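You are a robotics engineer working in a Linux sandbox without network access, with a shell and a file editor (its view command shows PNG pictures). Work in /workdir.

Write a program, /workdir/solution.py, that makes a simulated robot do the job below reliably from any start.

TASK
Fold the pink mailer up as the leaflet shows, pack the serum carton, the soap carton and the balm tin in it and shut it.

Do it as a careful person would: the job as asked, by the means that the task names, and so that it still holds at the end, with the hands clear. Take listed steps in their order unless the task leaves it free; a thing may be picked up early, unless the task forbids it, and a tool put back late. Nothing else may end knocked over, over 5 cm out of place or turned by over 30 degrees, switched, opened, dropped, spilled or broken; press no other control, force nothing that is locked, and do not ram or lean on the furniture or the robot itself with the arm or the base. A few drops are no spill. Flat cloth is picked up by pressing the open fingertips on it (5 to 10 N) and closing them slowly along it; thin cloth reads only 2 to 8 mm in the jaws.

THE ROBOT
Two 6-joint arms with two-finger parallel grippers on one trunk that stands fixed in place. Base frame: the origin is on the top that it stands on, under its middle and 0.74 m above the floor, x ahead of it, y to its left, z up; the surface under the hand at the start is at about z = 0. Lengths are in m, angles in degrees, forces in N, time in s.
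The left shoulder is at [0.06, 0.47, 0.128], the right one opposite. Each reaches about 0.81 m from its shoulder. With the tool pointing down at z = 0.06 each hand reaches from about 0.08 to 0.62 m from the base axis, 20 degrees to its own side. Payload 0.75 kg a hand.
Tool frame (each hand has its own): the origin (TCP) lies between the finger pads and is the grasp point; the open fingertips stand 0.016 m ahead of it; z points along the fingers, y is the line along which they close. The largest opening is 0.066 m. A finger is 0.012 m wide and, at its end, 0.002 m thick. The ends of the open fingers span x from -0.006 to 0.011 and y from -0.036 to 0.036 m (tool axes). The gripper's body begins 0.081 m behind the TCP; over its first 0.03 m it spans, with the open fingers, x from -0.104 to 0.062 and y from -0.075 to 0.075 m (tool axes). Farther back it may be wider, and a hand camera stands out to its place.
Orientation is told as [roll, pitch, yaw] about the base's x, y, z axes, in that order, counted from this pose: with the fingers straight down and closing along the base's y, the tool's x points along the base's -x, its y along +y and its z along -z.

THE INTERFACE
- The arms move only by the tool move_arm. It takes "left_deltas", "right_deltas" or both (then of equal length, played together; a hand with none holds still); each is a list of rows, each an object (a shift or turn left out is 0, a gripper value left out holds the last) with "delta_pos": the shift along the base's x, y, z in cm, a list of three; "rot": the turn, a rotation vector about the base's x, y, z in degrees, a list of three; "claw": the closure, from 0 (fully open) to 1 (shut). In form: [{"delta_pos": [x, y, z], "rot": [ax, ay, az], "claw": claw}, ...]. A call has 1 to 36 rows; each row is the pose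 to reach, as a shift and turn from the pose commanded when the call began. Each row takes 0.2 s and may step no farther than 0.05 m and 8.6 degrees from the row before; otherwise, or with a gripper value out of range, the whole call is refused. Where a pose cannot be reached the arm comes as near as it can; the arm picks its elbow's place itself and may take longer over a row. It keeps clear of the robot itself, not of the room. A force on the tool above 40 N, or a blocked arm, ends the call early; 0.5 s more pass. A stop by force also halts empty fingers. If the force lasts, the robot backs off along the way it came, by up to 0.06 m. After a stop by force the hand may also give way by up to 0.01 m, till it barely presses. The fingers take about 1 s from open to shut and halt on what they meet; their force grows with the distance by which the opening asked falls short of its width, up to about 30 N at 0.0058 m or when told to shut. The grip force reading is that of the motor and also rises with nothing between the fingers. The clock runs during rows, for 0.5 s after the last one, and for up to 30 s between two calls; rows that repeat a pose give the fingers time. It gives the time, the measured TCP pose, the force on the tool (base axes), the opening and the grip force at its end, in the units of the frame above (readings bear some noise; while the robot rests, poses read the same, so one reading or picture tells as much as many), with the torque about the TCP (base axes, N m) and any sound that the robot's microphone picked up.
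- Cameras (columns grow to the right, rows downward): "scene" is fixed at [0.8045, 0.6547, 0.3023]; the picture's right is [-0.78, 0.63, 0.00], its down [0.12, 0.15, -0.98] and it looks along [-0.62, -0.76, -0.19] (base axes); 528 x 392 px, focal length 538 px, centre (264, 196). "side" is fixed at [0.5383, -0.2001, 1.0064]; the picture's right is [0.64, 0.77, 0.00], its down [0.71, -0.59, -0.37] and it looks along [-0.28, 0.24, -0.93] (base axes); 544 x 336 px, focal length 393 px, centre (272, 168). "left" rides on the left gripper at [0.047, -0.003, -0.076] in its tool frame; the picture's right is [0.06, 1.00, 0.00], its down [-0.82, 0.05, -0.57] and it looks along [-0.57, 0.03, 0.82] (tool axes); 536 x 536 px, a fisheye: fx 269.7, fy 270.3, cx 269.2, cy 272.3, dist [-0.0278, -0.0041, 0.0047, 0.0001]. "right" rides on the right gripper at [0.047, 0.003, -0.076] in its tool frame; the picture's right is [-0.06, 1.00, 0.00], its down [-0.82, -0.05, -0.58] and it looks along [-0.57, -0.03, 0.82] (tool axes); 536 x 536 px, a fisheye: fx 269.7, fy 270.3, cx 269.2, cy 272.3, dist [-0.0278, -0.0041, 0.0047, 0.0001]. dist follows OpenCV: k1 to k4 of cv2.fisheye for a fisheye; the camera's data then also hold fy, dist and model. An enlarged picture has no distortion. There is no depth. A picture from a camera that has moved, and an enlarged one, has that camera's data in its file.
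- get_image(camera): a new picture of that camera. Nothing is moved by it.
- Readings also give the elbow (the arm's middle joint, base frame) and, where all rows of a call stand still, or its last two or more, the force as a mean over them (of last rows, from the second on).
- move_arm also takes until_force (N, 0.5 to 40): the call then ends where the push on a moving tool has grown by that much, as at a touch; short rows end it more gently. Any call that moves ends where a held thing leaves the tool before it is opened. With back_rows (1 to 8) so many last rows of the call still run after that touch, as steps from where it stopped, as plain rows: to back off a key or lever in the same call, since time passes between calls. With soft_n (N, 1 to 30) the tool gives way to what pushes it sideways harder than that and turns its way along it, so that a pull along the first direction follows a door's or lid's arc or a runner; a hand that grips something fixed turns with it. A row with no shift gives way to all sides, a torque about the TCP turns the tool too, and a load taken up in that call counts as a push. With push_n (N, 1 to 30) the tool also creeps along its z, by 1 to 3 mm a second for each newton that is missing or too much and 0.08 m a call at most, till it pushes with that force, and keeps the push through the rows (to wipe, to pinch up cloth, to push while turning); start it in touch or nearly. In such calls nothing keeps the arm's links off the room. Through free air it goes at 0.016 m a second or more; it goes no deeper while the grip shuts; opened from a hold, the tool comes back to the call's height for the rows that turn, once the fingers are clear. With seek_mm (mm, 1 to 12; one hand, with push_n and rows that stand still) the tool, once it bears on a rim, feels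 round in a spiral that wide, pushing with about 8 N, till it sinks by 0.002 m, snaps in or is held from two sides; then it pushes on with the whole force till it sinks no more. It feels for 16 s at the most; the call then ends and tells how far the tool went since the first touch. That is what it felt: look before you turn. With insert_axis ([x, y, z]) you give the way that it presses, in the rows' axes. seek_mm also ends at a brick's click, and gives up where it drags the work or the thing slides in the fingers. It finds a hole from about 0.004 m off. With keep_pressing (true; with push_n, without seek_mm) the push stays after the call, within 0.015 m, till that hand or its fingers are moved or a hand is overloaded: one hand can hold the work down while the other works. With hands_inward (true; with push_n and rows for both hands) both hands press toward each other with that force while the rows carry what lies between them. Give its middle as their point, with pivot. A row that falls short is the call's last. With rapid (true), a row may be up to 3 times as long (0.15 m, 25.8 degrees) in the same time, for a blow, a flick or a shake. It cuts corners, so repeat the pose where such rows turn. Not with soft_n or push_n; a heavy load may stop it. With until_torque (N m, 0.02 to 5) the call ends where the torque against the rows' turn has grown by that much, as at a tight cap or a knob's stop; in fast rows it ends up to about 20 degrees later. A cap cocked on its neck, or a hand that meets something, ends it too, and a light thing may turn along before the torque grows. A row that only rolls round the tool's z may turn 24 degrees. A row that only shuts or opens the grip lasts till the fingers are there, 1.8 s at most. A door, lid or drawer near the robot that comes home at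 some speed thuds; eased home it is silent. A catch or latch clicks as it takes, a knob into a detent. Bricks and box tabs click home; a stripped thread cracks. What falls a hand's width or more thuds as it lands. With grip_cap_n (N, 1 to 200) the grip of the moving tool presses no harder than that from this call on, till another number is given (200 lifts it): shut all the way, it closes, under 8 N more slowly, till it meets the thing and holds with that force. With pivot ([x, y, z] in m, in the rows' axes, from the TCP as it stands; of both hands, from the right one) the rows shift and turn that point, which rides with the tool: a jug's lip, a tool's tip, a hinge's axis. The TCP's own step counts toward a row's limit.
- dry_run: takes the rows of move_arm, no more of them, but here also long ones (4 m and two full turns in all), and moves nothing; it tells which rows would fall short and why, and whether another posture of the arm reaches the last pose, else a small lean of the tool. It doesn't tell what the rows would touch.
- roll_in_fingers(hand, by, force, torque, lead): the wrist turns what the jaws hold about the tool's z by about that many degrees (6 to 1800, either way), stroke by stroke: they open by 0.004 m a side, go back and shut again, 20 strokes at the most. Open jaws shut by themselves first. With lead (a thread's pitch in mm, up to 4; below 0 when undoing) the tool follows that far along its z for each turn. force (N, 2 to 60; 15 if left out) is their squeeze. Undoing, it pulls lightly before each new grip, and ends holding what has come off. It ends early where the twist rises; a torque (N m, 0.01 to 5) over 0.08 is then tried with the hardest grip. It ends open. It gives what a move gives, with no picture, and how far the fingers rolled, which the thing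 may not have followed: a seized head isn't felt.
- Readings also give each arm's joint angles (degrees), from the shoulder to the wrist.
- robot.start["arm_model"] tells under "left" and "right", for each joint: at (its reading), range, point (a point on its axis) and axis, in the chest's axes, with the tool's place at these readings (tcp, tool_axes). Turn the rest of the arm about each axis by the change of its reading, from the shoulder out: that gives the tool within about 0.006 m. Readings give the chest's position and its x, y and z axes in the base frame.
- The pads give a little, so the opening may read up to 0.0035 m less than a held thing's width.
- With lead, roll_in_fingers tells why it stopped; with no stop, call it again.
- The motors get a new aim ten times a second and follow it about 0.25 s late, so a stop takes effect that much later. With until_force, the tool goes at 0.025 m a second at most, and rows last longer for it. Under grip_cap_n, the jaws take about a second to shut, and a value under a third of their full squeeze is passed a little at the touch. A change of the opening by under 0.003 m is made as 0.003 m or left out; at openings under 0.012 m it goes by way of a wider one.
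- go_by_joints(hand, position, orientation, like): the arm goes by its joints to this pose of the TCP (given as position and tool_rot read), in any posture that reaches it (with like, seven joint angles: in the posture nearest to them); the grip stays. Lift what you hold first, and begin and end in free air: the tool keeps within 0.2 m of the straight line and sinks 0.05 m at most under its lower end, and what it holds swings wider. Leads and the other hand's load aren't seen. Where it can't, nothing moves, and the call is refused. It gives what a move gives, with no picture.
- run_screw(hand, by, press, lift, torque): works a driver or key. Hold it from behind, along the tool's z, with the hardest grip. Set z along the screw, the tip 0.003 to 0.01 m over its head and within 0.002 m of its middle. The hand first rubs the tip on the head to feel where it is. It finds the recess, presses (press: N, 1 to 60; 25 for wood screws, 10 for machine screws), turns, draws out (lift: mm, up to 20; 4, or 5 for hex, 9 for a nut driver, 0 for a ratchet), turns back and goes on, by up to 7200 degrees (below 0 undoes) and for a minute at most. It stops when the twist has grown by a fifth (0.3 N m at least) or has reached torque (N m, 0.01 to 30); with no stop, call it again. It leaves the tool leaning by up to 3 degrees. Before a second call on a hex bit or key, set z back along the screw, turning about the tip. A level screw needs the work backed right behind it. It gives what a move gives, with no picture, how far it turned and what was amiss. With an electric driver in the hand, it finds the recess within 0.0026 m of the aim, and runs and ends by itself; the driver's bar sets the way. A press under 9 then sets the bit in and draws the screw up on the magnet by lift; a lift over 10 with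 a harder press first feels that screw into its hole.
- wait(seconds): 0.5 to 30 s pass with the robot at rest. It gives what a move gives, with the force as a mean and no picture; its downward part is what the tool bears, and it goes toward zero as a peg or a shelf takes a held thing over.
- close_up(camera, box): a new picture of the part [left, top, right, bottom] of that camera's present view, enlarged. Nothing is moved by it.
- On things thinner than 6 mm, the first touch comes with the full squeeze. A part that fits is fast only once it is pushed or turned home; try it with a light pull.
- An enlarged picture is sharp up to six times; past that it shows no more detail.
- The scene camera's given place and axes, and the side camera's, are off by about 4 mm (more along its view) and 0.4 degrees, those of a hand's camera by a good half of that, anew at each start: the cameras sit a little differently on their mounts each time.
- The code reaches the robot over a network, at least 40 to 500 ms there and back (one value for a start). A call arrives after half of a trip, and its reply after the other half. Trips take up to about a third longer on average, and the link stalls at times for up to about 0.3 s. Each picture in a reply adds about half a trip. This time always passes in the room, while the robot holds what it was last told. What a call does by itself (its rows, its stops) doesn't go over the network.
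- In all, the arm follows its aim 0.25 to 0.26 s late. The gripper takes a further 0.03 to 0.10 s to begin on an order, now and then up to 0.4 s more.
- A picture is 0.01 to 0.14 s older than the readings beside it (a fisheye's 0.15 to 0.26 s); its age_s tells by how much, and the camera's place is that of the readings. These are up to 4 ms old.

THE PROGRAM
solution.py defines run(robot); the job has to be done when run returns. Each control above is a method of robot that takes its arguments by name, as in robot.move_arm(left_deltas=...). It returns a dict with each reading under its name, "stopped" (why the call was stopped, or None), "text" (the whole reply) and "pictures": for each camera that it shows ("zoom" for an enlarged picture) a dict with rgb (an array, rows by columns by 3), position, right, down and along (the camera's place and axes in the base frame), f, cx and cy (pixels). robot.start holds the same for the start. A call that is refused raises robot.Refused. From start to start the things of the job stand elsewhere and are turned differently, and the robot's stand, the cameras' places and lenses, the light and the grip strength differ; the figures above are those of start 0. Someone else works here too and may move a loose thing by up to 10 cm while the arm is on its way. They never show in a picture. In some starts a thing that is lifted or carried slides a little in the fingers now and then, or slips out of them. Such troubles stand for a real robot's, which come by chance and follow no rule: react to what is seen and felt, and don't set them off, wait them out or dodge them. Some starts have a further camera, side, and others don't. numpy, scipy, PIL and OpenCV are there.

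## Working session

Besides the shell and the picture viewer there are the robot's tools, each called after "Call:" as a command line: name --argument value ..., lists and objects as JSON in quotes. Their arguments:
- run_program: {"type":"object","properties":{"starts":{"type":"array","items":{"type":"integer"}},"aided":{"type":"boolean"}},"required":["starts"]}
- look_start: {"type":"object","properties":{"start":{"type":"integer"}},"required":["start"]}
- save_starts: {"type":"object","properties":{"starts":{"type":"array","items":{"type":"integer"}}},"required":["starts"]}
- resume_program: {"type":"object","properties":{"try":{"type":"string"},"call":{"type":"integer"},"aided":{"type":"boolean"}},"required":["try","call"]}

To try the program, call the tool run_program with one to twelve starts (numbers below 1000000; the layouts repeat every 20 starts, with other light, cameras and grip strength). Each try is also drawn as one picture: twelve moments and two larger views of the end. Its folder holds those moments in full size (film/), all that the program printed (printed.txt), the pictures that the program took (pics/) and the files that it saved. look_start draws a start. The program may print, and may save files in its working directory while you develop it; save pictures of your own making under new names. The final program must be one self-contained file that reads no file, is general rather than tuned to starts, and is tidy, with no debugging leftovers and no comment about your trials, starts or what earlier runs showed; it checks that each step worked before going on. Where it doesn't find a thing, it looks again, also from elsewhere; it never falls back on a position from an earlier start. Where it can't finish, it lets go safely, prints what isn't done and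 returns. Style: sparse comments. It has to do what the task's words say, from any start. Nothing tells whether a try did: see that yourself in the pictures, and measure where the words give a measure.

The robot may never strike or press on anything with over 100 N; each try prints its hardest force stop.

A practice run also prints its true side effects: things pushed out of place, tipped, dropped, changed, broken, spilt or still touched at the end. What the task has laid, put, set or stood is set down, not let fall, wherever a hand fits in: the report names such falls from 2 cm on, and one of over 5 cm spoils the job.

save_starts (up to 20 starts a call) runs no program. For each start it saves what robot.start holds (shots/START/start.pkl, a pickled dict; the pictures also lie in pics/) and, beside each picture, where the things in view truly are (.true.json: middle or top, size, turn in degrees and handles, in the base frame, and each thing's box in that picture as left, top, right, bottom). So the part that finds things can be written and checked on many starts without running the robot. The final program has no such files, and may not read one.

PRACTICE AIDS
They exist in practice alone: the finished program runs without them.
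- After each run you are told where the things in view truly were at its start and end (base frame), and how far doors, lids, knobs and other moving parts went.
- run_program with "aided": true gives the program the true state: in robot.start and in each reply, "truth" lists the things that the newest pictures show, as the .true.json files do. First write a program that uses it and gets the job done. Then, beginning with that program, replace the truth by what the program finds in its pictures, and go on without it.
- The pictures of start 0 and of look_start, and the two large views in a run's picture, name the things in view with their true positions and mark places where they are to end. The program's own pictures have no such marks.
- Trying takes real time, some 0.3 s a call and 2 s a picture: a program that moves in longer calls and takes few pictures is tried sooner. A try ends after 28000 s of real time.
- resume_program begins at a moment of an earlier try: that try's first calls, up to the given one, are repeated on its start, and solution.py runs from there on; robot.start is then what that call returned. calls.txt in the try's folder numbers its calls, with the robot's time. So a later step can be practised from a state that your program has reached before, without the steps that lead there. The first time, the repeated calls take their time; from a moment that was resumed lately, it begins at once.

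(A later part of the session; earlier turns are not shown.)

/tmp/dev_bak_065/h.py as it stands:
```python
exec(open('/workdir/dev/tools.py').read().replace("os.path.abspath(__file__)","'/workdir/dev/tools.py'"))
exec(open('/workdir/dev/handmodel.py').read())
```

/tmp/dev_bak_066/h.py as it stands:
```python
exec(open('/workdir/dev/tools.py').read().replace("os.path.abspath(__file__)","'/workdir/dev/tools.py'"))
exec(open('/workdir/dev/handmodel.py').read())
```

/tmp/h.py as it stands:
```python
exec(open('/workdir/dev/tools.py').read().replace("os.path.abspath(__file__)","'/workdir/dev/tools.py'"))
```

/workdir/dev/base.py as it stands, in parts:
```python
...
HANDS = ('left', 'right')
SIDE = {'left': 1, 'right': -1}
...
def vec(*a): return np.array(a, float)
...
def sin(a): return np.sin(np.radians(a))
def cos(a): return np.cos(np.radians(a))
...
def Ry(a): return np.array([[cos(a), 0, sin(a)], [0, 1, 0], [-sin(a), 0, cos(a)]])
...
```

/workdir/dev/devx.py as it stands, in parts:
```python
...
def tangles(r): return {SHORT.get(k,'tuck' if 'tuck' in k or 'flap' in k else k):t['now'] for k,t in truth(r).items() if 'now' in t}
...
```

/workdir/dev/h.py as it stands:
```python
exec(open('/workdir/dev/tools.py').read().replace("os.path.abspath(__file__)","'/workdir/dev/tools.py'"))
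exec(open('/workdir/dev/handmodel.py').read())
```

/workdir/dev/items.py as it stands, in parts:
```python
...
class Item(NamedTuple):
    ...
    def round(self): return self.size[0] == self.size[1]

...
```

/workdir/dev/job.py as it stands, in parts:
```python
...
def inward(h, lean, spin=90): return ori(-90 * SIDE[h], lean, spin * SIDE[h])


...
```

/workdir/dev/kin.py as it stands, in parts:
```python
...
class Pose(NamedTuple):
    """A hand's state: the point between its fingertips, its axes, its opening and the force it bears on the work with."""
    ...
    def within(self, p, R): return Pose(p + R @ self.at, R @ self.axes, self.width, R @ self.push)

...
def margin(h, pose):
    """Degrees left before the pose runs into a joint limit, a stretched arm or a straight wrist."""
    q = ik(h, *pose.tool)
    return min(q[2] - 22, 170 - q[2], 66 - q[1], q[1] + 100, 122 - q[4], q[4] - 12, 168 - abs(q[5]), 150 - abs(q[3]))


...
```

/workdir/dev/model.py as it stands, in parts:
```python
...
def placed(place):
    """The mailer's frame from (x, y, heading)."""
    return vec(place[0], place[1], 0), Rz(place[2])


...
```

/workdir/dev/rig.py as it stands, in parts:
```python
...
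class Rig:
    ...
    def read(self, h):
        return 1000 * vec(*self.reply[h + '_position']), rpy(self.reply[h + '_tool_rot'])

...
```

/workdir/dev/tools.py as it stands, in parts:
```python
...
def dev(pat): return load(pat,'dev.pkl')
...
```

View /workdir/runs/067_start66/film.png

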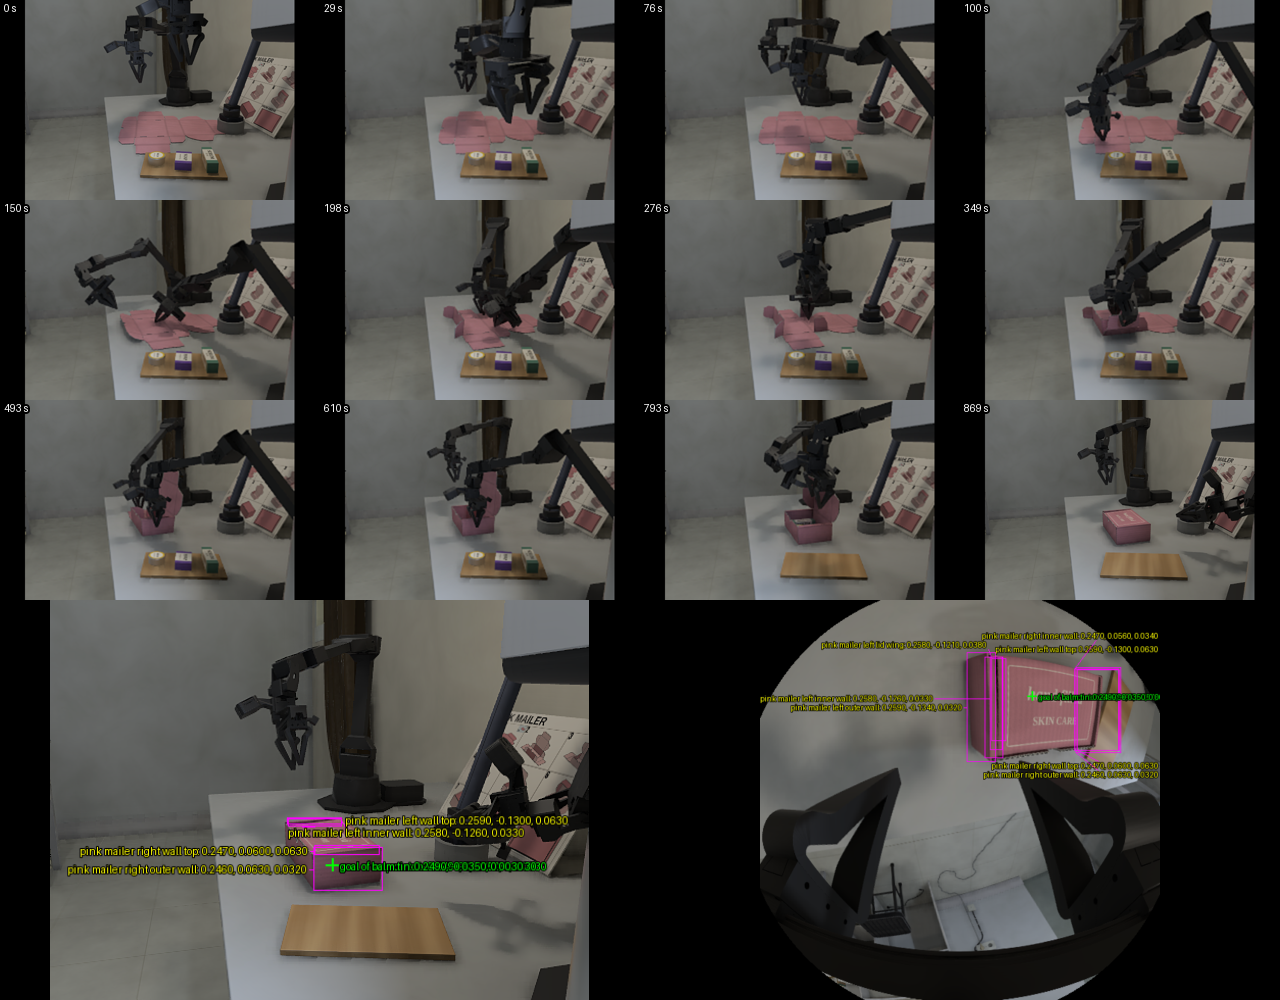

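```bash
cd /workdir && python3 dev/story.py 067_start6{0,1,2,4,5} | grep -E "=====|side|front|shut|STOP|CLICK|bring" | grep -vE "^lift_side|^fold_front  "; ./tr "'067_start67',200,380" | grep -vE "see" | cut -c1-210 | sed -n '8,200p' | grep -E "roll|seat|leave|take"
```

```text
===== 067_start60 gauge [-4.2 -0.8  0. ]
lift_front              55 75 f0.93 front 22/21 
fold_front_ear_left    145 166 f0.88 front 88/87 frea+ 95/95 
crease_side_left       180 195 f0.92 ou+ 37/? to+ 49/51 in+ 33/31 
close_side_left        195 199 f0.98 back -0/? | 213 f0.91 back 92/91 | 229 f0.90 ou+ 90/? to+ 85/80 in+ 95/? | 236 f0.98 ou+ 88/90 to+ 84/80 in+ 95/99 220:STOP(close_side/roll_side,in row 7 (left hand): the held thing ) 221:CLICK2(roll_side)
fold_front_ear_right   236 257 f0.95 front 89/89 frea- 88/89 
crease_side_right      271 286 f0.87 ou- 39/? to- 47/55 in- 33/24 
close_side_right       286 300 f0.94 ou- 89/? to- 85/80 in- 95/? | 308 f0.94 ou- 89/? to- 85/95 in- 95/? 303:CLICK2(seat_side)
bring_box              308  
shut                   446 460 f0.83 lid 88/? tuck 90/? 
===== 067_start61 gauge [-3.7 -3.2  0. ]
lift_front              57 77 f0.93 front 20/20 
fold_front_ear_left    147 168 f0.87 front 86/86 frea+ 95/94 
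crease_side_left       182 197 f0.94 ou+ 36/? to+ 52/55 in+ 35/30 
close_side_left        197 201 f0.97 back 0/? | 216 f0.84 back 92/91 | 233 f0.79 ou+ 91/? to+ 86/81 in+ 95/? | 240 f0.96 ou+ 89/90 to+ 84/81 in+ 95/99 223:STOP(close_side/roll_side,in row 7 (left hand): the held thing ) 224:CLICK2(roll_side)
fold_front_ear_right   240 258 f0.95 front 89/89 frea- 90/91 
crease_side_right      286 301 f0.90 ou- 42/? to- 49/56 in- 33/23 
close_side_right       301 315 f0.95 ou- 89/? to- 85/79 in- 95/? | 323 f0.94 ou- 90/? to- 85/95 in- 95/? 318:CLICK2(seat_side)
bring_box              323 332 f0.94 e[3.1 1.  0.2] 
shut                   462 476 f0.88 lid 89/? tuck 90/? 
===== 067_start62 gauge [-0.2  6.2  0.6]
lift_front              54 76 f0.94 front 21/21 
fold_front_ear_left    146 167 f0.95 front 86/86 frea+ 94/94 
crease_side_left       181 196 f0.91 ou+ 43/? to+ 50/53 in+ 33/28 
close_side_left        196 200 f0.96 back -1/? | 214 f0.81 back 92/91 | 228 f0.88 ou+ 89/? to+ 85/80 in+ 95/? | 238 f0.93 ou+ 90/90 to+ 84/80 in+ 94/99 LETGO
fold_front_ear_right   238 259 f0.93 front 90/89 frea- 93/94 244:CLICK2(take_side)
crease_side_right      273 287 f0.90 ou- 38/? to- 48/55 in- 32/22 
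close_side_right       287 301 f0.93 ou- 89/? to- 85/77 in- 95/? | 311 f0.91 ou- 89/? to- 85/95 in- 95/? 306:CLICK2(seat_side)
bring_box              311  
shut                   448 462 f0.88 e[-3.  -3.4  0.1] lid 88/? tuck 90/? 
===== 067_start64 gauge [-6.1  0.1 -0.2]
lift_front              57 77 f0.98 front 1/1 | 90 f0.99 front 28/27 
fold_front_ear_left    161 180 f0.92 front 87/86 frea+ 93/94 
crease_side_left       193 208 f0.91 ou+ 45/? to+ 43/44 in+ 29/27 
close_side_left        208 212 f0.98 back 0/? | 225 f0.84 back 93/92 | 242 f0.69 ou+ 89/? to+ 85/79 in+ 95/? | 253 f0.95 ou+ 87/90 to+ 84/80 in+ 95/100 232:STOP(close_side/roll_side,in row 7 (left hand): the held thing ) LETGO
fold_front_ear_right   253 274 f0.92 front 87/87 frea- 93/94 
crease_side_right      287 302 f0.74 ou- 41/? to- 47/55 in- 32/25 290:CLICK2(along_side)
close_side_right       302 316 f0.85 ou- 89/? to- 85/80 in- 95/? | 324 f0.86 ou- 89/? to- 85/95 in- 95/? 319:CLICK2(seat_side)
bring_box              324  
shut                   464 478 f0.92 e[-2.2  4.8  0.4] lid 86/? tuck 90/? 
===== 067_start65 gauge [-3.1  0.9 -0.6]
lift_front              71 94 f0.99 front -0/0 | 115 f0.93 front 21/21 86:STOP(lift_front/lift,in row 7 (left hand): the force on th) LETGO
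fold_front_ear_left    184 203 f0.95 front 87/87 frea+ 94/95 
crease_side_left       217 231 f0.92 ou+ 39/? to+ 40/41 in+ 28/30 
close_side_left        231 235 f0.95 back -0/? | 246 f0.87 back 92/91 | 260 f0.91 ou+ 89/? to+ 85/76 in+ 95/? | 270 f0.98 ou+ 88/90 to+ 84/77 in+ 95/102 LETGO
fold_front_ear_right   270 291 f0.96 front 87/88 frea- 96/94 
crease_side_right      303 316 f0.74 ou- 39/? to- 48/51 in- 32/26 
close_side_right       316 330 f0.97 ou- 90/? to- 86/75 in- 95/? | 338 f0.98 ou- 90/? to- 86/88 in- 95/? 333:CLICK2(seat_side)
bring_box              338  
shut                   471 485 f0.85 lid 86/? tuck 90/? 
218 close_side/roll_side:1054 |L [9 174 49] d[0.8 0.9 -1.7] F[0 0 1] P[0 0 0] w50.2
219 close_side/roll_side:1055 |L [10 117 53] d[1.9 -1.2 2.4] F[-1 3 0] P[0 -1 1] w50.2 to+=63 ou+=64
220 close_side/roll_side:1056 |L [8 81 70] d[-0.4 -1.4 1.6] F[-1 4 0] P[0 -3 0] w50.5 to+=56 ou+=90
221 close_side/roll_side:1057 |L [8 74 59] d[-0. -1.7 2.4] F[0 6 1] P[0 -2 0] w57.8 M[3. -2.3 -1.1] wi+=-2
222 close_side/roll_side/along_side:901 |L [9 84 30] d[0.6 1.9 -5.1] F[-1 3 -1] P[0 3 -3] w37.6 |R [-14 -95 14] d[-0.3 -2.3 -7.3] F[1 2 0] P[0 -2 -14] w1.7 in+=62 ou+=88 to+=85 baea+=89
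223 close_side/roll_side:1059 |L [8 81 10] d[-0.2 0.7 -4.8] F[0 -1 2] P[0 0 -3] w37.6 in+=56 to+=98
224 close_side/roll_side:1060 |L [6 95 6] d[-1.5 -0.4 -6.5] F[0 -6 0] P[0 0 -5] w8.3 ou+=90 in+=110 to+=70
225 close_side/leave_side:1064 |L [6 96 6] d[-1.7 0.9 -6.5] F[2 -5 0] P[0 0 -4] w12.5 in+=102 to+=78 back=90
226 close_side/leave_side:1065 |L [8 97 9] d[0.2 1.8 -4.3] F[0 -1 -1] P[0 0 0] w24.4
227 close_side/leave_side:1066 |L [9 94 84] d[1. -0.5 -1.4] F[0 0 -1] P[0 0 0] w24.4 in+=100
232 close_side/seat_side:1071 |L [9 105 91] d[0. -1.1 1.1] F[-1 3 0] P[0 0 0] w0.0
233 let_go/release/leave_back_ear:1003 |R [-14 -91 22] d[0.5 1.2 1.1] F[1 -1 0] P[0 0 0] w21.8 M[3.2 0.8 -0.2] back=83
234 let_go/release/leave_back_ear:1004 |R [0 -92 96] d[-0.8 0.5 0.4] F[0 0 -2] P[0 0 0] w21.8 M[3.1 0.5 -0.1]
242 d_front_ear/hold_for_side/hold_box/take_side:1078 |L [8 94 83] d[-0.4 -0.7 -2. ] F[2 -5 -1] P[0 0 0] w25.1
243 d_front_ear/hold_for_side/hold_box/take_side:1079 |L [6 93 31] d[-1.5 -1.7 1.5] F[1 0 0] P[0 0 0] w25.1
244 _ear/hold_for_side/hold_box/take_side/settle:279 |L [8 95 27] d[0.2 0.4 -2.5] F[0 -2 0] P[0 0 0] w25.1
245 _ear/hold_for_side/hold_box/take_side/settle:279 |L [8 96 31] d[0.3 1. 0.9] F[-1 4 -1] P[0 0 0] w25.1
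246 _ear/hold_for_side/hold_box/take_side/settle:279 |L [7 96 27] d[-0.9 0.9 -3.2] F[1 -5 -2] P[0 0 0] w25.1
247 d_front_ear/hold_for_side/hold_box/take_side:1081 |L [6 97 27] d[-1.9 2.3 -2.6] F[1 0 0] P[0 0 0] w8.3 M[0.6 3. -0. ] to+=80 back=86 CLICK2
248 d_front_ear/hold_for_side/hold_box/take_side:1082 |L [6 97 27] d[-1.7 1.7 -3. ] F[2 -3 6] P[0 0 -6] w8.3
292 close_side/roll_side:1054 |R [8 -173 52] d[-0.3 -0.2 1.3] F[1 1 0] P[0 0 0] w49.2
293 close_side/roll_side:1055 |R [10 -118 53] d[1.5 0.4 2.2] F[-2 -1 1] P[0 1 1] w49.5 to-=59 in-=36 ou-=63
294 close_side/roll_side:1056 |R [10 -83 69] d[1.8 -0.2 0.5] F[-2 -7 2] P[0 3 0] w49.8 to-=47 in-=32 ou-=90
295 close_side/roll_side:1057 |R [10 -76 58] d[1.8 -0.3 1.9] F[-2 -6 1] P[0 2 0] w58.4 to-=49
296 close_side/roll_side/along_side:901 |L [7 95 27] d[-3.1 4.2 -3. ] F[-1 2 0] P[0 2 -6] w8.3 |R [9 -83 33] d[0.6 -1.5 -2.1] F[-2 0 1] P[0 -3 -3] w38.3 in-=61 to-=79 ou-=87
297 close_side/roll_side:1059 |R [6 -81 13] d[-1.6 -0.1 -1.9] F[1 0 3] P[0 0 -3] w38.3 in-=56 ou-=89 to-=94
298 close_side/roll_side:1060 |R [7 -93 12] d[-0.8 1.6 -0.9] F[2 2 2] P[0 0 -5] w8.3 in-=110 to-=70
299 close_side/leave_side:1064 |R [7 -94 12] d[-1.4 1. -1. ] F[2 2 -1] P[0 0 -4] w12.5 in-=108
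300 close_side/leave_side:1065 |R [7 -95 12] d[-1.1 -0.1 -1.2] F[2 1 0] P[0 0 0] w23.4
301 close_side/leave_side:1066 |R [8 -93 87] d[-0.4 1.8 1.8] F[0 0 -2] P[0 0 0] w23.4
306 close_side/seat_side:1071 |R [15 -91 91] d[0.7 0.1 0.9] F[-1 -2 0] P[0 0 0] w0.0
307 close_side/seat_side:1072 |R [14 -90 73] d[0.4 0.8 0.7] F[0 1 1] P[0 0 0] w0.0
308 close_side/seat_side/settle:279 |R [12 -92 70] d[-1.8 -1.1 -2. ] F[0 1 0] P[0 0 0] w0.0
309 close_side/seat_side/settle:279 |R [13 -91 70] d[-0.8 0.4 -1.8] F[0 2 0] P[0 0 0] w0.0
310 close_side/seat_side/settle:279 |R [15 -91 73] d[0.6 -0.2 1.3] F[2 2 -1] P[0 0 0] w0.0
311 close_side/seat_side:1074 |R [15 -91 66] d[0.9 -0.4 0.7] F[2 1 30] P[0 0 -20] w0.0 in-=106
312 close_side/seat_side:1075 |R [16 -91 92] d[1.6 -0.2 1.8] F[0 -1 0] P[0 0 0] w0.0
313 close_side/seat_side:1071 |R [16 -91 93] d[1.5 -0.3 3. ] F[-1 -1 -1] P[0 0 0] w0.0
314 close_side/seat_side:1072 |R [14 -90 72] d[0.3 0.9 0.3] F[1 0 1] P[0 0 0] w0.0
315 close_side/seat_side/settle:279 |R [14 -90 72] d[-0.4 0.9 -0.4] F[2 1 -1] P[0 0 0] w0.0
316 close_side/seat_side/settle:279 |R [13 -91 71] d[-0.5 -0.3 -0.7] F[1 1 0] P[0 0 0] w0.0
317 close_side/seat_side/settle:279 |R [14 -91 71] d[-0.2 -0.4 -0.6] F[2 1 -1] P[0 0 0] w0.0
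318 close_side/seat_side:1074 |R [14 -92 66] d[-0. -0.9 0.6] F[3 3 28] P[0 0 -20] w0.0
319 close_side/seat_side:1075 |R [14 -91 90] d[0.5 0.4 -0.1] F[0 1 -2] P[0 0 0] w0.0
320 close_side/roll_side:1054 |R [9 -173 52] d[0.5 -0.4 1. ] F[1 1 1] P[0 0 0] w49.8
321 close_side/roll_side:1055 |R [8 -117 52] d[0.5 1.4 0.5] F[-3 0 0] P[0 1 1] w49.8
322 close_side/roll_side:1056 |R [12 -83 69] d[3.7 0.1 0.8] F[-1 -7 1] P[0 3 0] w50.2 ou-=90
323 close_side/roll_side:1057 |R [11 -76 58] d[3. -0. 1.8] F[-1 -5 1] P[0 2 0] w58.4 to-=52 in-=63
324 close_side/roll_side/along_side:901 |L [7 94 27] d[-1.5 5.2 -2.8] F[-1 1 6] P[0 2 -6] w8.3 |R [8 -86 33] d[0.1 -4.4 -2.6] F[-1 0 1] P[0 -3 -3] w38.3 in-=81 to-=62 ou-=86
325 close_side/roll_side:1059 |R [7 -83 13] d[-0.9 -2.4 -2.4] F[0 -1 3] P[0 0 -3] w38.0 to-=69
326 close_side/roll_side:1060 |L [8 94 27] d[-1.2 5.5 -2.8] F[-1 1 0] P[0 2 -6] w8.3 |R [6 -96 9] d[-1.7 -0.9 -4.2] F[0 0 -1] P[0 0 -5] w12.5 ou-=90 in-=109 STOP stopped in row 7 (right hand): the held thing le
327 close_side/roll_side:1060 |L [8 93 27] d[-0.6 4.6 -2.6] F[0 -1 0] P[0 2 -6] w8.3 |R [8 -97 11] d[-0.4 -1.8 -2. ] F[1 0 -3] P[0 0 -5] w8.3 M[3.4 -1.5 0.1]
328 close_side/leave_side:1064 |R [7 -95 13] d[-0.5 -0.5 0. ] F[1 0 -2] P[0 0 -4] w12.2 M[4.2 -1.5 0.1]
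329 close_side/leave_side:1065 |R [8 -94 15] d[0.4 0.5 2.3] F[0 1 -2] P[0 0 0] w24.4 M[4.2 -1.5 0.1]
330 close_side/leave_side:1066 |R [11 -93 90] d[3.3 2.5 5. ] F[1 -1 -1] P[0 0 0] w24.4 M[4.2 -1.6 -0. ]
336 close_side/seat_side:1071 |R [15 -92 90] d[0.9 -0.8 0.2] F[-3 -2 -1] P[0 0 0] w0.0
337 close_side/seat_side:1072 |R [15 -92 71] d[1. -0.5 -0.7] F[0 -1 0] P[0 0 0] w0.0
338 close_side/seat_side/settle:279 |R [13 -92 71] d[-1.2 -1.5 -1. ] F[1 1 0] P[0 0 0] w0.0
339 close_side/seat_side/settle:279 |R [14 -90 73] d[0.3 1.4 1. ] F[0 0 -1] P[0 0 0] w0.0
340 close_side/seat_side/settle:279 |R [14 -92 73] d[0.2 -1.2 0.9] F[0 0 1] P[0 0 0] w0.0
341 close_side/seat_side:1074 |R [15 -91 66] d[1.3 0.3 0.6] F[4 2 30] P[0 0 -20] w0.0
342 close_side/seat_side:1075 |R [14 -91 91] d[-0.1 -0.5 1.1] F[0 0 0] P[0 0 0] w0.0
343 close_side/seat_side:1071 |R [14 -92 92] d[-0. -0.5 2. ] F[1 -1 -1] P[0 0 0] w0.0
344 close_side/seat_side:1072 |R [15 -91 73] d[0.6 0.2 0.8] F[-1 1 2] P[0 0 0] w0.0
345 close_side/seat_side/settle:279 |R [15 -91 72] d[0.5 0.1 -0. ] F[1 0 0] P[0 0 0] w0.0
346 close_side/seat_side:1074 |R [15 -91 66] d[0.6 -0.1 0.6] F[3 1 32] P[0 0 -20] w0.0 to-=70 in-=107
347 close_side/seat_side:1075 |R [13 -91 89] d[-0.7 0.2 -1.3] F[0 0 0] P[0 0 0] w0.0
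348 close_side/roll_side:1054 |R [7 -173 53] d[-1.2 -0.1 1.5] F[0 0 0] P[0 0 0] w49.8
349 close_side/roll_side:1055 |R [9 -118 52] d[1.4 0.3 1.2] F[-2 -1 0] P[0 1 1] w49.8
350 close_side/roll_side:1056 |R [8 -83 69] d[0.5 -0.2 1.3] F[-1 -4 2] P[0 3 0] w49.8
351 close_side/roll_side:1057 |R [9 -75 58] d[1.2 1.1 1.4] F[-1 -4 0] P[0 2 0] w59.1 M[3.2 1.7 0.2] to-=52 in-=65
352 close_side/roll_side/along_side:901 |L [8 92 30] d[1.2 2.6 0.2] F[1 -3 0] P[0 2 -6] w8.3 |R [8 -87 33] d[0.1 -5. -2.6] F[0 -2 0] P[0 -3 -3] w37.6 M[3.2 -1.3 0.2] in-=82 to-=62 ou-=86
353 close_side/roll_side:1059 |R [7 -84 10] d[-0.8 -3.3 -4.7] F[2 1 1] P[0 0 -3] w37.6 to-=68
354 close_side/roll_side:1060 |R [6 -96 9] d[-1.7 -0.6 -3.7] F[2 2 0] P[0 0 -5] w8.3 ou-=90 in-=110
355 close_side/leave_side:1064 |R [6 -96 10] d[-1.9 -1. -3.5] F[1 2 -1] P[0 0 -4] w12.5
356 close_side/leave_side:1065 |R [6 -96 12] d[-1.7 -0.5 -1. ] F[1 1 0] P[0 0 0] w24.4
357 close_side/leave_side:1066 |R [9 -95 85] d[0.8 0.4 0.2] F[0 0 -1] P[0 0 0] w24.4
362 close_side/seat_side:1071 |R [15 -91 90] d[1.1 0.1 0.4] F[-2 -1 0] P[0 0 0] w0.0 in-=109
363 close_side/seat_side:1072 |R [15 -91 72] d[0.8 -0.2 0.1] F[1 0 1] P[0 0 0] w0.0
364 close_side/seat_side/settle:279 |R [14 -90 71] d[-0.1 0.8 -0.6] F[1 1 -1] P[0 0 0] w0.0
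365 close_side/seat_side/settle:279 |R [14 -90 72] d[-0.3 0.7 -0.4] F[2 2 0] P[0 0 0] w0.0
366 close_side/seat_side/settle:279 |R [14 -90 72] d[-0.4 0.6 -0.4] F[2 2 0] P[0 0 0] w0.0
367 close_side/seat_side:1074 |R [14 -92 66] d[-0.4 -1. 0.8] F[3 2 30] P[0 0 -20] w0.0 to-=70
368 close_side/seat_side:1075 |R [13 -92 90] d[-0.6 -0.5 -0.4] F[0 0 -1] P[0 0 0] w0.0
369 close_side/seat_side:1071 |R [14 -91 91] d[0.3 0. 1.4] F[-1 0 -1] P[0 0 0] w0.0
370 close_side/seat_side:1072 |R [16 -91 72] d[1.6 -0.4 0.1] F[0 0 0] P[0 0 0] w0.0
371 close_side/seat_side/settle:279 |R [14 -92 70] d[0. -0.7 -2.1] F[2 1 0] P[0 0 0] w0.0
372 close_side/seat_side/settle:279 |R [13 -91 73] d[-1. -0. 0.6] F[0 0 -1] P[0 0 0] w0.0
373 close_side/seat_side/settle:279 |R [15 -91 72] d[1.1 -0.5 0.1] F[2 2 -1] P[0 0 0] w0.0
374 close_side/seat_side:1074 |R [14 -92 66] d[0.2 -0.7 0.7] F[3 1 30] P[0 0 -20] w0.0 in-=107
375 close_side/seat_side:1075 |R [14 -91 91] d[0.5 0.5 1.4] F[-1 -1 -1] P[0 0 0] w0.0
```

```bash
cd /workdir && for s in 63 64 65 60; do echo == $s; ./tr "'067_start$s',56,136,only='lift_front',full=True" | grep -vE "settle" | sed -e 's/lift_front\///' | cut -c1-200 | grep -E "lift|pin:|STOP" | grep -v "land" | head -24; done
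```

```text
== 63
80 hold/pin:917 |L [-16 -22 4] d[0.4 0.3 -0.2] F[0 3 27] P[0 0 -24] w0.0 |R [31 -128 137] d[0.3 1.8 2.1] F[0 0 -1] P[0 0 0] w0.0
88 lift:938 |L [-17 -22 4] d[0.4 0.2 -0.3] F[-1 4 30] P[0 0 -24] w0.0 |R [99 -27 4] d[2.1 0.8 0.1] F[0 1 1] P[0 0 0] w53.9
89 lift:939 |L [-17 -22 4] d[0.4 0.2 -0.3] F[-1 4 29] P[0 0 -24] w0.0 |R [99 -27 4] d[2.9 0.9 -0.4] F[0 1 2] P[0 0 0] w42.0
90 lift:901 |L [-17 -23 4] d[0.2 -0.3 -0.1] F[-12 1 33] P[10 0 -24] w0.0 |R [98 -27 3] d[1.7 0.9 -1.1] F[13 0 10] P[-15 0 -1] w43.5
91 lift:901 |L [-18 -23 4] d[-0.9 -0.4 -0.2] F[-5 3 30] P[5 0 -24] w0.0 |R [47 -29 29] d[-18.4 -1. -25.1] F[3 3 0] P[-7 0 -13] w41.9
92 lift:901 |L [-18 -23 4] d[-0.9 -0.1 -0.3] F[0 -1 28] P[0 0 -24] w0.0 |R [77 -29 67] d[0.8 -1.3 -0.6] F[-2 -2 0] P[0 0 0] w41.9
102 lift:938 |L [-16 -22 4] d[-0.9 -0.1 -0.3] F[1 -3 27] P[0 0 -24] w0.0 |R [95 -28 4] d[-2. 0.4 0.1] F[-2 -1 7] P[0 0 0] w53.3
103 lift:939 |L [-16 -22 4] d[-1. -0.1 -0.3] F[0 -1 29] P[0 0 -24] w0.0 |R [100 -29 3] d[2.9 -0.9 -1.1] F[1 1 2] P[0 0 0] w42.0
104 lift:901 |L [-16 -22 4] d[-1.1 -0.7 -0.1] F[-10 -9 29] P[10 0 -24] w0.0 |R [98 -28 3] d[1.4 -0.5 -1.1] F[18 3 7] P[-15 0 -1] w44.2
105 lift:901 |L [-20 -23 4] d[-5. -1. 0.1] F[0 2 1] P[5 0 -24] w0.0 |R [95 -31 6] d[29.8 -2.6 -47.9] F[0 0 0] P[-7 0 -13] w41.7 M[-6.1 -0.6 -1.7] STOP stopped in row 6 (left hand): the force on the to
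120 hold/pin:917 |L [-18 -23 4] d[0.4 0.2 -0.2] F[-3 5 35] P[0 0 -24] w0.0 |R [38 -166 160] d[1. -0.4 0.3] F[2 1 0] P[0 0 0] w63.7
128 lift:938 |L [-18 -23 4] d[0.5 0.1 -0.1] F[-1 3 32] P[0 0 -24] w0.0 |R [99 -26 4] d[2.1 1.6 0.1] F[-1 -1 2] P[0 0 0] w54.7
129 lift:939 |L [-18 -23 4] d[0.5 0.1 -0.1] F[-1 4 32] P[0 0 -24] w0.0 |R [99 -27 3] d[2.9 1.4 -0.9] F[0 0 1] P[0 0 0] w42.0
130 lift:901 |L [-18 -24 4] d[0.3 -0.5 0. ] F[-12 -3 32] P[11 0 -24] w0.0 |R [98 -26 3] d[1.2 1.8 -0.9] F[17 1 8] P[-15 0 -1] w44.1
131 lift:901 |L [-21 -24 4] d[-2.1 -0.8 0.2] F[-5 -2 31] P[5 0 -24] w0.0 |R [60 -34 34] d[-5.6 -5.7 -20. ] F[6 2 0] P[-7 0 -13] w42.4 M[-1.8 -1.2 -1.4] front=62
132 lift:901 |L [-21 -24 4] d[-1.9 -0.5 0.1] F[2 -3 32] P[0 0 -24] w0.0 |R [76 -29 64] d[0. -0.5 -4.6] F[-2 -2 0] P[0 0 0] w42.0 M[-1.8 -1.2 -1.4] front=28
== 64
63 hold/pin:917 |L [-17 -23 4] d[-0.3 -0.2 -0.3] F[-1 -3 28] P[0 0 -24] w0.0 |R [34 -131 138] d[3. 0.3 2.7] F[1 0 -1] P[0 0 0] w0.0
69 lift:938 |L [-18 -23 4] d[-0.4 -0.2 -0.4] F[0 -2 30] P[0 0 -24] w0.0 |R [98 -27 6] d[1.5 1.1 1.6] F[1 0 1] P[0 0 0] w54.2
70 lift:939 |L [-18 -23 4] d[-0.4 -0.2 -0.4] F[0 -3 30] P[0 0 -24] w0.0 |R [99 -28 5] d[2.8 0.4 0.9] F[1 -1 0] P[0 0 0] w42.3
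71 lift:901 |L [-18 -23 4] d[-0.3 0.4 -0.5] F[-11 3 26] P[10 0 -24] w0.0 |R [98 -27 4] d[1.7 0.8 -0.2] F[13 -1 7] P[-15 0 -1] w43.9
72 lift:901 |L [-19 -24 4] d[-1.2 -0.3 -0.5] F[-6 -4 29] P[5 0 -24] w0.0 |R [47 -27 31] d[-18.7 1.2 -23.3] F[3 2 0] P[-7 0 -13] w42.3
73 lift:901 |L [-19 -24 4] d[-1.1 -0.5 -0.5] F[-1 1 31] P[0 0 -24] w0.0 |R [75 -28 70] d[-0.6 -0.3 1.4] F[-2 -1 0] P[0 0 0] w42.3
82 lift:938 |L [-18 -23 4] d[-1.1 -0.6 -0.5] F[-1 1 30] P[0 0 -24] w0.0 |R [98 -28 4] d[1.1 0.2 -0.2] F[0 1 2] P[0 0 0] w54.1
83 lift:939 |L [-18 -23 4] d[-1.1 -0.6 -0.5] F[-1 1 32] P[0 0 -24] w0.0 |R [99 -28 3] d[2.2 0.3 -0.7] F[3 1 0] P[0 0 0] w42.3
84 lift:901 |L [-18 -23 4] d[-1.2 -0.1 -0.7] F[-12 -1 29] P[10 0 -24] w0.0 |R [98 -27 3] d[1.3 0.7 -1.2] F[17 2 7] P[-15 0 -1] w44.0
85 lift:901 |L [-20 -24 4] d[-2.8 -1.1 -0.6] F[-5 2 29] P[5 0 -24] w0.0 |R [64 -33 38] d[-2.1 -4.8 -16.4] F[9 2 5] P[-7 0 -13] w43.2 front=60
86 lift:901 |L [-20 -24 4] d[-2.7 -1.3 -0.5] F[-1 -5 28] P[0 0 -24] w0.0 |R [76 -29 64] d[0.4 -0.7 -3.7] F[-2 -1 -1] P[0 0 0] w42.2 front=27
== 65
77 hold/pin:917 |L [-17 -22 4] d[-0.2 -0.3 -0.5] F[1 -3 28] P[0 0 -24] w0.0 |R [33 -133 137] d[1.2 0. 2.4] F[0 1 -1] P[0 0 0] w0.0
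83 lift:938 |L [-17 -23 4] d[-0.2 -0.3 -0.5] F[0 -3 28] P[0 0 -24] w0.0 |R [97 -28 4] d[0.4 0.5 0. ] F[-1 0 2] P[0 0 0] w54.5
84 lift:939 |L [-17 -23 4] d[-0.2 -0.3 -0.6] F[0 -3 29] P[0 0 -24] w0.0 |R [98 -28 4] d[1.3 0.5 -0.1] F[2 0 0] P[0 0 0] w42.8
85 lift:901 |L [-17 -23 4] d[-0. -0.4 -0.6] F[-11 -2 29] P[11 0 -24] w0.0 |R [97 -27 3] d[0.3 1.2 -1.1] F[15 1 7] P[-15 0 -1] w44.4
86 lift:901 |L [-19 -23 4] d[-1.6 -0.8 0.2] F[-1 1 5] P[5 0 -24] w0.0 |R [96 -29 11] d[30. -0.6 -43.4] F[-1 0 0] P[-7 0 -13] w42.4 STOP stopped in row 7 (left hand): the force on the tool passed i
101 hold/pin:917 |L [-18 -22 4] d[-0.1 -0.1 -0.4] F[-1 0 33] P[0 0 -24] w0.0 |R [32 -165 160] d[1. -0.7 -0.1] F[1 0 0] P[0 0 0] w64.4
107 lift:938 |L [-18 -22 4] d[-0.2 -0.1 -0.4] F[-1 -2 30] P[0 0 -24] w0.0 |R [98 -27 5] d[1.7 0.7 0.8] F[0 -1 1] P[0 0 0] w55.4
108 lift:939 |L [-18 -22 4] d[-0.2 -0.1 -0.4] F[0 -1 30] P[0 0 -24] w0.0 |R [98 -28 5] d[1.4 0.3 0.6] F[1 0 1] P[0 0 0] w42.6
109 lift:901 |L [-18 -22 4] d[0.1 -0.3 -0.4] F[-10 -4 29] P[11 0 -24] w0.0 |R [97 -27 3] d[0.1 1. -1.3] F[14 1 8] P[-15 0 -1] w44.5
110 lift:901 |L [-19 -23 4] d[-1.1 -0.7 -0.7] F[-6 -1 29] P[5 0 -24] w0.0 |R [75 -29 49] d[9.7 -0.8 -5.6] F[16 5 9] P[-7 0 -13] w43.4 front=49
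111 lift:901 |L [-19 -23 4] d[-1.2 -0.7 -0.7] F[0 -4 29] P[0 0 -24] w0.0 |R [77 -28 68] d[0.7 0.2 0.3] F[-3 -2 0] P[0 0 0] w41.4 front=21
== 60
61 hold/pin:917 |L [-17 -22 4] d[0.4 0.2 -0.3] F[-1 -2 30] P[0 0 -24] w0.0 |R [32 -132 138] d[2. 0. 2.8] F[0 0 0] P[0 0 0] w0.0
67 lift:938 |L [-17 -21 4] d[0.3 0.1 -0.4] F[0 -4 29] P[0 0 -24] w0.0 |R [97 -28 4] d[0.2 0.2 -0.1] F[1 1 2] P[0 0 0] w53.8
68 lift:939 |L [-17 -21 4] d[0.3 0.1 -0.3] F[0 -4 30] P[0 0 -24] w0.0 |R [99 -28 4] d[2.6 0.2 -0.2] F[3 1 1] P[0 0 0] w42.4
69 lift:901 |L [-17 -21 4] d[0.4 0.3 0.2] F[-12 1 28] P[10 0 -24] w0.0 |R [98 -28 3] d[1.7 0. -1. ] F[18 0 8] P[-15 0 -1] w44.0
70 lift:901 |L [-19 -21 4] d[-1.3 0.1 -0.1] F[-7 0 31] P[5 0 -24] w0.0 |R [75 -30 49] d[9.2 -2.1 -5. ] F[15 4 10] P[-7 0 -13] w43.8 front=50
71 lift:901 |L [-18 -21 4] d[-1.2 0. -0.4] F[-2 -1 30] P[0 0 -24] w0.0 |R [75 -29 69] d[-0.6 -0.9 0.7] F[-2 -1 0] P[0 0 0] w41.9 front=21
```

```bash
cd /workdir && cat > /tmp/m.py <<'E'
exec(open('/workdir/dev/h.py').read())
for place in ([279,-128,4],[292,-140,4],[297,-146,0],[270,-120,8]):
  for h in HANDS:
    print(place,h,[(lean,[round(margin(h,Pose(vec(14,91*SIDE[h],z),Ry(12)@inward(h,lean,180),0).within(*placed(place)))) for z in (65,75,90)]) for lean in (-8,-4,0,4,8)])
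E
python3 /tmp/m.py; cat > /tmp/m2.py <<'E'
exec(open('/workdir/dev/h.py').read())
for pat,s,a,b in (('067_start67',-1,296,320),('067_start66',1,217,230),('067_start66',-1,290,328),('067_start60',-1,290,308)):
    d=dev(pat); A={}; print(pat)
    for i,e in enumerate(d['log'],1):
        A.update(tangles(e['reply']))
        if a<=i<=b and e['name']=='move_arm' and e['stack'][-1][0]!='settle':
            o,t,n=[A.get((k,s),0) for k in ('outer','top','inner')]
            v=98+61.5*cos(o)+6*cos(o+t)+62.5*cos(o+t+n); z=1.5+61.5*sin(o)+6*sin(o+t)+62.5*sin(o+t+n)
            print(i,[f for f,_ in e['stack']][-2:],o,t,n,'tab v %.1f z %.1f'%(v,z),'back',A.get('back'),'front',A.get('front'),'click' in e['reply']['text'])
E
python3 /tmp/m2.py
```

```text
[279, -128, 4] left [(-8, [-11, -11, -11]), (-4, [4, 0, -11]), (0, [12, 12, 11]), (4, [13, 13, 12]), (8, [15, 15, 14])]
[279, -128, 4] right [(-8, [38, 38, 38]), (-4, [41, 41, 40]), (0, [43, 43, 43]), (4, [46, 46, 45]), (8, [50, 49, 48])]
[292, -140, 4] left [(-8, [-11, -11, -11]), (-4, [-11, -11, -11]), (0, [-1, -11, -11]), (4, [13, 12, 9]), (8, [15, 14, 13])]
[292, -140, 4] right [(-8, [41, 41, 39]), (-4, [43, 43, 42]), (0, [46, 46, 44]), (4, [49, 48, 47]), (8, [52, 52, 49])]
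[297, -146, 0] left [(-8, [-11, -11, -11]), (-4, [-11, -11, -11]), (0, [-11, -11, -11]), (4, [-4, -11, -11]), (8, [14, 12, 7])]
[297, -146, 0] right [(-8, [38, 38, 38]), (-4, [41, 40, 40]), (0, [43, 43, 43]), (4, [46, 46, 45]), (8, [49, 49, 48])]
[270, -120, 8] left [(-8, [6, 5, -2]), (-4, [7, 7, 6]), (0, [8, 8, 7]), (4, [9, 9, 9]), (8, [11, 11, 10])]
[270, -120, 8] right [(-8, [40, 40, 39]), (-4, [43, 43, 42]), (0, [45, 45, 44]), (4, [48, 48, 47]), (8, [52, 51, 49])]
067_start67
296 ['along_side', 'against'] 86.9 79.1 60.7 tab v 52.6 z 18.9 back 86.6 front 89.4 False
297 ['close_side', 'roll_side'] 88.7 94.1 56.4 tab v 61.4 z 9.0 back 86.6 front 89.4 False
298 ['close_side', 'roll_side'] 90.0 69.9 110.2 tab v 92.5 z 2.6 back 86.6 front 89.4 False
299 ['close_side', 'leave_side'] 89.8 69.6 107.8 tab v 89.5 z 2.7 back 86.6 front 89.4 False
300 ['close_side', 'leave_side'] 89.8 69.7 107.7 tab v 89.5 z 2.7 back 86.6 front 89.4 False
301 ['close_side', 'leave_side'] 89.8 69.7 107.6 tab v 89.4 z 2.7 back 86.6 front 89.4 False
302 ['see', 'rise'] 89.8 69.7 107.6 tab v 89.4 z 2.7 back 86.7 front 89.4 False
303 ['close_side', 'see'] 89.8 69.7 107.6 tab v 89.4 z 2.7 back 86.7 front 89.4 False
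306 ['close_side', 'seat_side'] 89.7 69.7 107.3 tab v 89.1 z 2.7 back 86.7 front 89.4 False
307 ['close_side', 'seat_side'] 89.7 69.7 107.2 tab v 89.0 z 2.7 back 86.7 front 89.4 False
311 ['close_side', 'seat_side'] 89.6 70.8 105.9 tab v 88.7 z 2.6 back 86.7 front 89.4 False
312 ['close_side', 'seat_side'] 89.7 69.9 106.8 tab v 88.8 z 2.7 back 86.7 front 89.4 False
313 ['close_side', 'seat_side'] 89.7 69.8 106.8 tab v 88.7 z 2.7 back 86.7 front 89.4 False
314 ['close_side', 'seat_side'] 89.7 69.8 106.8 tab v 88.7 z 2.7 back 86.7 front 89.4 False
318 ['close_side', 'seat_side'] 89.6 70.7 105.6 tab v 88.3 z 2.7 back 86.7 front 89.4 False
319 ['close_side', 'seat_side'] 89.7 69.9 106.4 tab v 88.3 z 2.7 back 86.7 front 89.4 False
320 ['close_side', 'roll_side'] 89.7 69.7 106.3 tab v 88.0 z 2.8 back 86.7 front 89.5 False
067_start66
217 ['along_side', 'against'] 88.3 88.1 57.6 tab v 57.1 z 12.8 back 91.0 front 83.9 False
218 ['close_side', 'roll_side'] 88.6 90.7 60.7 tab v 62.3 z 8.9 back 91.0 front 84.3 False
219 ['close_side', 'roll_side'] 89.8 75.3 104.0 tab v 91.4 z 2.1 back 89.9 front 84.3 False
220 ['close_side', 'roll_side'] 89.8 75.7 104.5 tab v 92.4 z 2.0 back 89.8 front 84.3 False
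221 ['close_side', 'leave_side'] 89.7 75.9 103.2 tab v 91.2 z 2.0 back 89.8 front 85.0 False
222 ['close_side', 'leave_side'] 89.7 76.0 103.2 tab v 91.3 z 2.0 back 89.8 front 85.0 False
223 ['close_side', 'leave_side'] 89.7 76.0 103.1 tab v 91.2 z 2.0 back 89.8 front 85.0 False
224 ['see', 'rise'] 89.7 76.0 103.1 tab v 91.2 z 2.0 back 87.5 front 85.0 False
226 ['close_side', 'see'] 89.7 76.0 103.1 tab v 91.2 z 2.0 back 87.3 front 85.0 False
230 ['close_side', 'seat_side'] 89.7 76.1 103.1 tab v 91.3 z 2.0 back 87.2 front 85.0 False
067_start66
290 ['close_side', 'roll_side'] 62.3 66.4 31.8 tab v 63.9 z 81.5 back 83.1 front 87.3 False
291 ['close_side', 'roll_side'] 90.4 51.2 28.0 tab v 31.4 z 78.0 back 83.1 front 87.3 False
292 ['close_side', 'roll_side'] 90.4 53.3 27.8 tab v 30.9 z 75.8 back 83.1 front 87.3 False
293 ['along_side', 'against'] 88.1 85.1 55.2 tab v 52.6 z 16.9 back 83.1 front 87.3 False
294 ['close_side', 'roll_side'] 88.5 86.5 64.3 tab v 61.7 z 9.8 back 83.1 front 87.3 False
295 ['close_side', 'roll_side'] 90.0 70.1 109.9 tab v 92.4 z 2.5 back 83.1 front 87.1 False
296 ['close_side', 'leave_side'] 89.9 69.4 109.3 tab v 91.0 z 2.6 back 83.1 front 87.1 False
297 ['close_side', 'leave_side'] 89.8 69.4 109.2 tab v 90.9 z 2.7 back 83.1 front 87.1 False
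298 ['close_side', 'leave_side'] 89.8 69.4 109.2 tab v 90.9 z 2.7 back 83.1 front 87.1 False
299 ['see', 'rise'] 89.8 69.4 109.0 tab v 90.6 z 2.7 back 83.1 front 87.1 False
300 ['close_side', 'see'] 89.8 48.8 63.6 tab v 35.8 z 43.4 back 83.1 front 87.1 False
304 ['close_side', 'roll_side'] 51.1 48.8 63.6 tab v 75.7 z 73.0 back 83.1 front 87.1 False
305 ['close_side', 'roll_side'] 51.1 48.8 63.6 tab v 75.7 z 73.0 back 83.1 front 87.1 False
306 ['close_side', 'roll_side'] 90.4 48.8 63.6 tab v 35.4 z 42.7 back 83.1 front 87.1 False
307 ['close_side', 'roll_side'] 90.4 48.8 63.5 tab v 35.4 z 42.8 back 83.1 front 87.1 False
308 ['along_side', 'against'] 86.9 53.8 89.7 tab v 56.8 z 18.6 back 83.1 front 87.1 False
309 ['close_side', 'roll_side'] 87.8 66.4 84.4 tab v 62.4 z 12.2 back 83.1 front 87.1 False
310 ['close_side', 'roll_side'] 90.0 70.2 109.9 tab v 92.5 z 2.5 back 83.1 front 87.0 False
311 ['close_side', 'leave_side'] 89.8 72.0 107.2 tab v 91.4 z 2.4 back 83.1 front 87.0 False
312 ['close_side', 'leave_side'] 89.8 72.3 106.7 tab v 91.2 z 2.4 back 83.1 front 87.0 False
313 ['close_side', 'leave_side'] 89.8 72.5 106.5 tab v 91.2 z 2.3 back 83.1 front 87.0 False
314 ['see', 'rise'] 89.8 72.7 106.4 tab v 91.3 z 2.3 back 83.1 front 87.0 False
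315 ['close_side', 'see'] 89.8 72.9 106.4 tab v 91.5 z 2.3 back 83.1 front 87.0 False
318 ['close_side', 'seat_side'] 89.7 73.1 105.9 tab v 91.2 z 2.3 back 83.1 front 87.0 False
319 ['close_side', 'seat_side'] 89.7 73.2 105.9 tab v 91.3 z 2.3 back 83.1 front 87.0 False
323 ['close_side', 'seat_side'] 89.6 85.2 95.2 tab v 92.5 z 1.0 back 83.1 front 87.0 True
324 ['close_side', 'seat_side'] 89.5 86.1 93.2 tab v 91.2 z 1.0 back 83.1 front 87.0 False
325 ['see', 'rise'] 89.5 86.1 93.2 tab v 91.2 z 1.0 back 85.6 front 87.2 False
326 ['close_side', 'see'] 89.5 86.1 93.2 tab v 91.2 z 1.0 back 85.8 front 87.2 False
067_start60
290 ['close_side', 'roll_side'] 90.4 56.9 23.8 tab v 30.8 z 75.9 back 89.1 front 89.4 False
291 ['along_side', 'against'] 87.8 87.8 52.4 tab v 52.6 z 17.0 back 89.1 front 89.4 False
292 ['close_side', 'roll_side'] 88.8 98.2 52.0 tab v 61.1 z 8.7 back 89.1 front 89.4 False
293 ['close_side', 'roll_side'] 90.0 70.0 110.1 tab v 92.5 z 2.6 back 89.1 front 89.4 False
294 ['close_side', 'leave_side'] 89.7 78.6 101.2 tab v 91.9 z 1.7 back 89.1 front 89.4 False
295 ['close_side', 'leave_side'] 89.6 79.0 100.2 tab v 91.2 z 1.7 back 89.1 front 89.4 False
296 ['close_side', 'leave_side'] 89.6 79.2 100.0 tab v 91.2 z 1.7 back 89.1 front 89.4 False
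297 ['see', 'rise'] 89.6 79.4 99.8 tab v 91.2 z 1.7 back 89.0 front 89.4 False
298 ['close_side', 'see'] 89.6 79.6 99.8 tab v 91.4 z 1.6 back 89.0 front 89.4 False
301 ['close_side', 'seat_side'] 89.6 80.1 99.2 tab v 91.3 z 1.6 back 89.0 front 89.4 False
302 ['close_side', 'seat_side'] 89.6 80.1 99.1 tab v 91.2 z 1.6 back 89.0 front 89.4 False
303 ['close_side', 'seat_side'] 89.6 95.0 85.4 tab v 92.4 z 0.0 back 89.0 front 89.4 True
304 ['close_side', 'seat_side'] 89.6 95.0 85.4 tab v 92.4 z 0.0 back 89.0 front 89.4 False
305 ['see', 'rise'] 89.6 95.0 85.4 tab v 92.4 z 0.0 back 89.1 front 89.4 False
306 ['close_side', 'see'] 89.6 94.9 85.4 tab v 92.3 z 0.0 back 89.2 front 89.4 False
```

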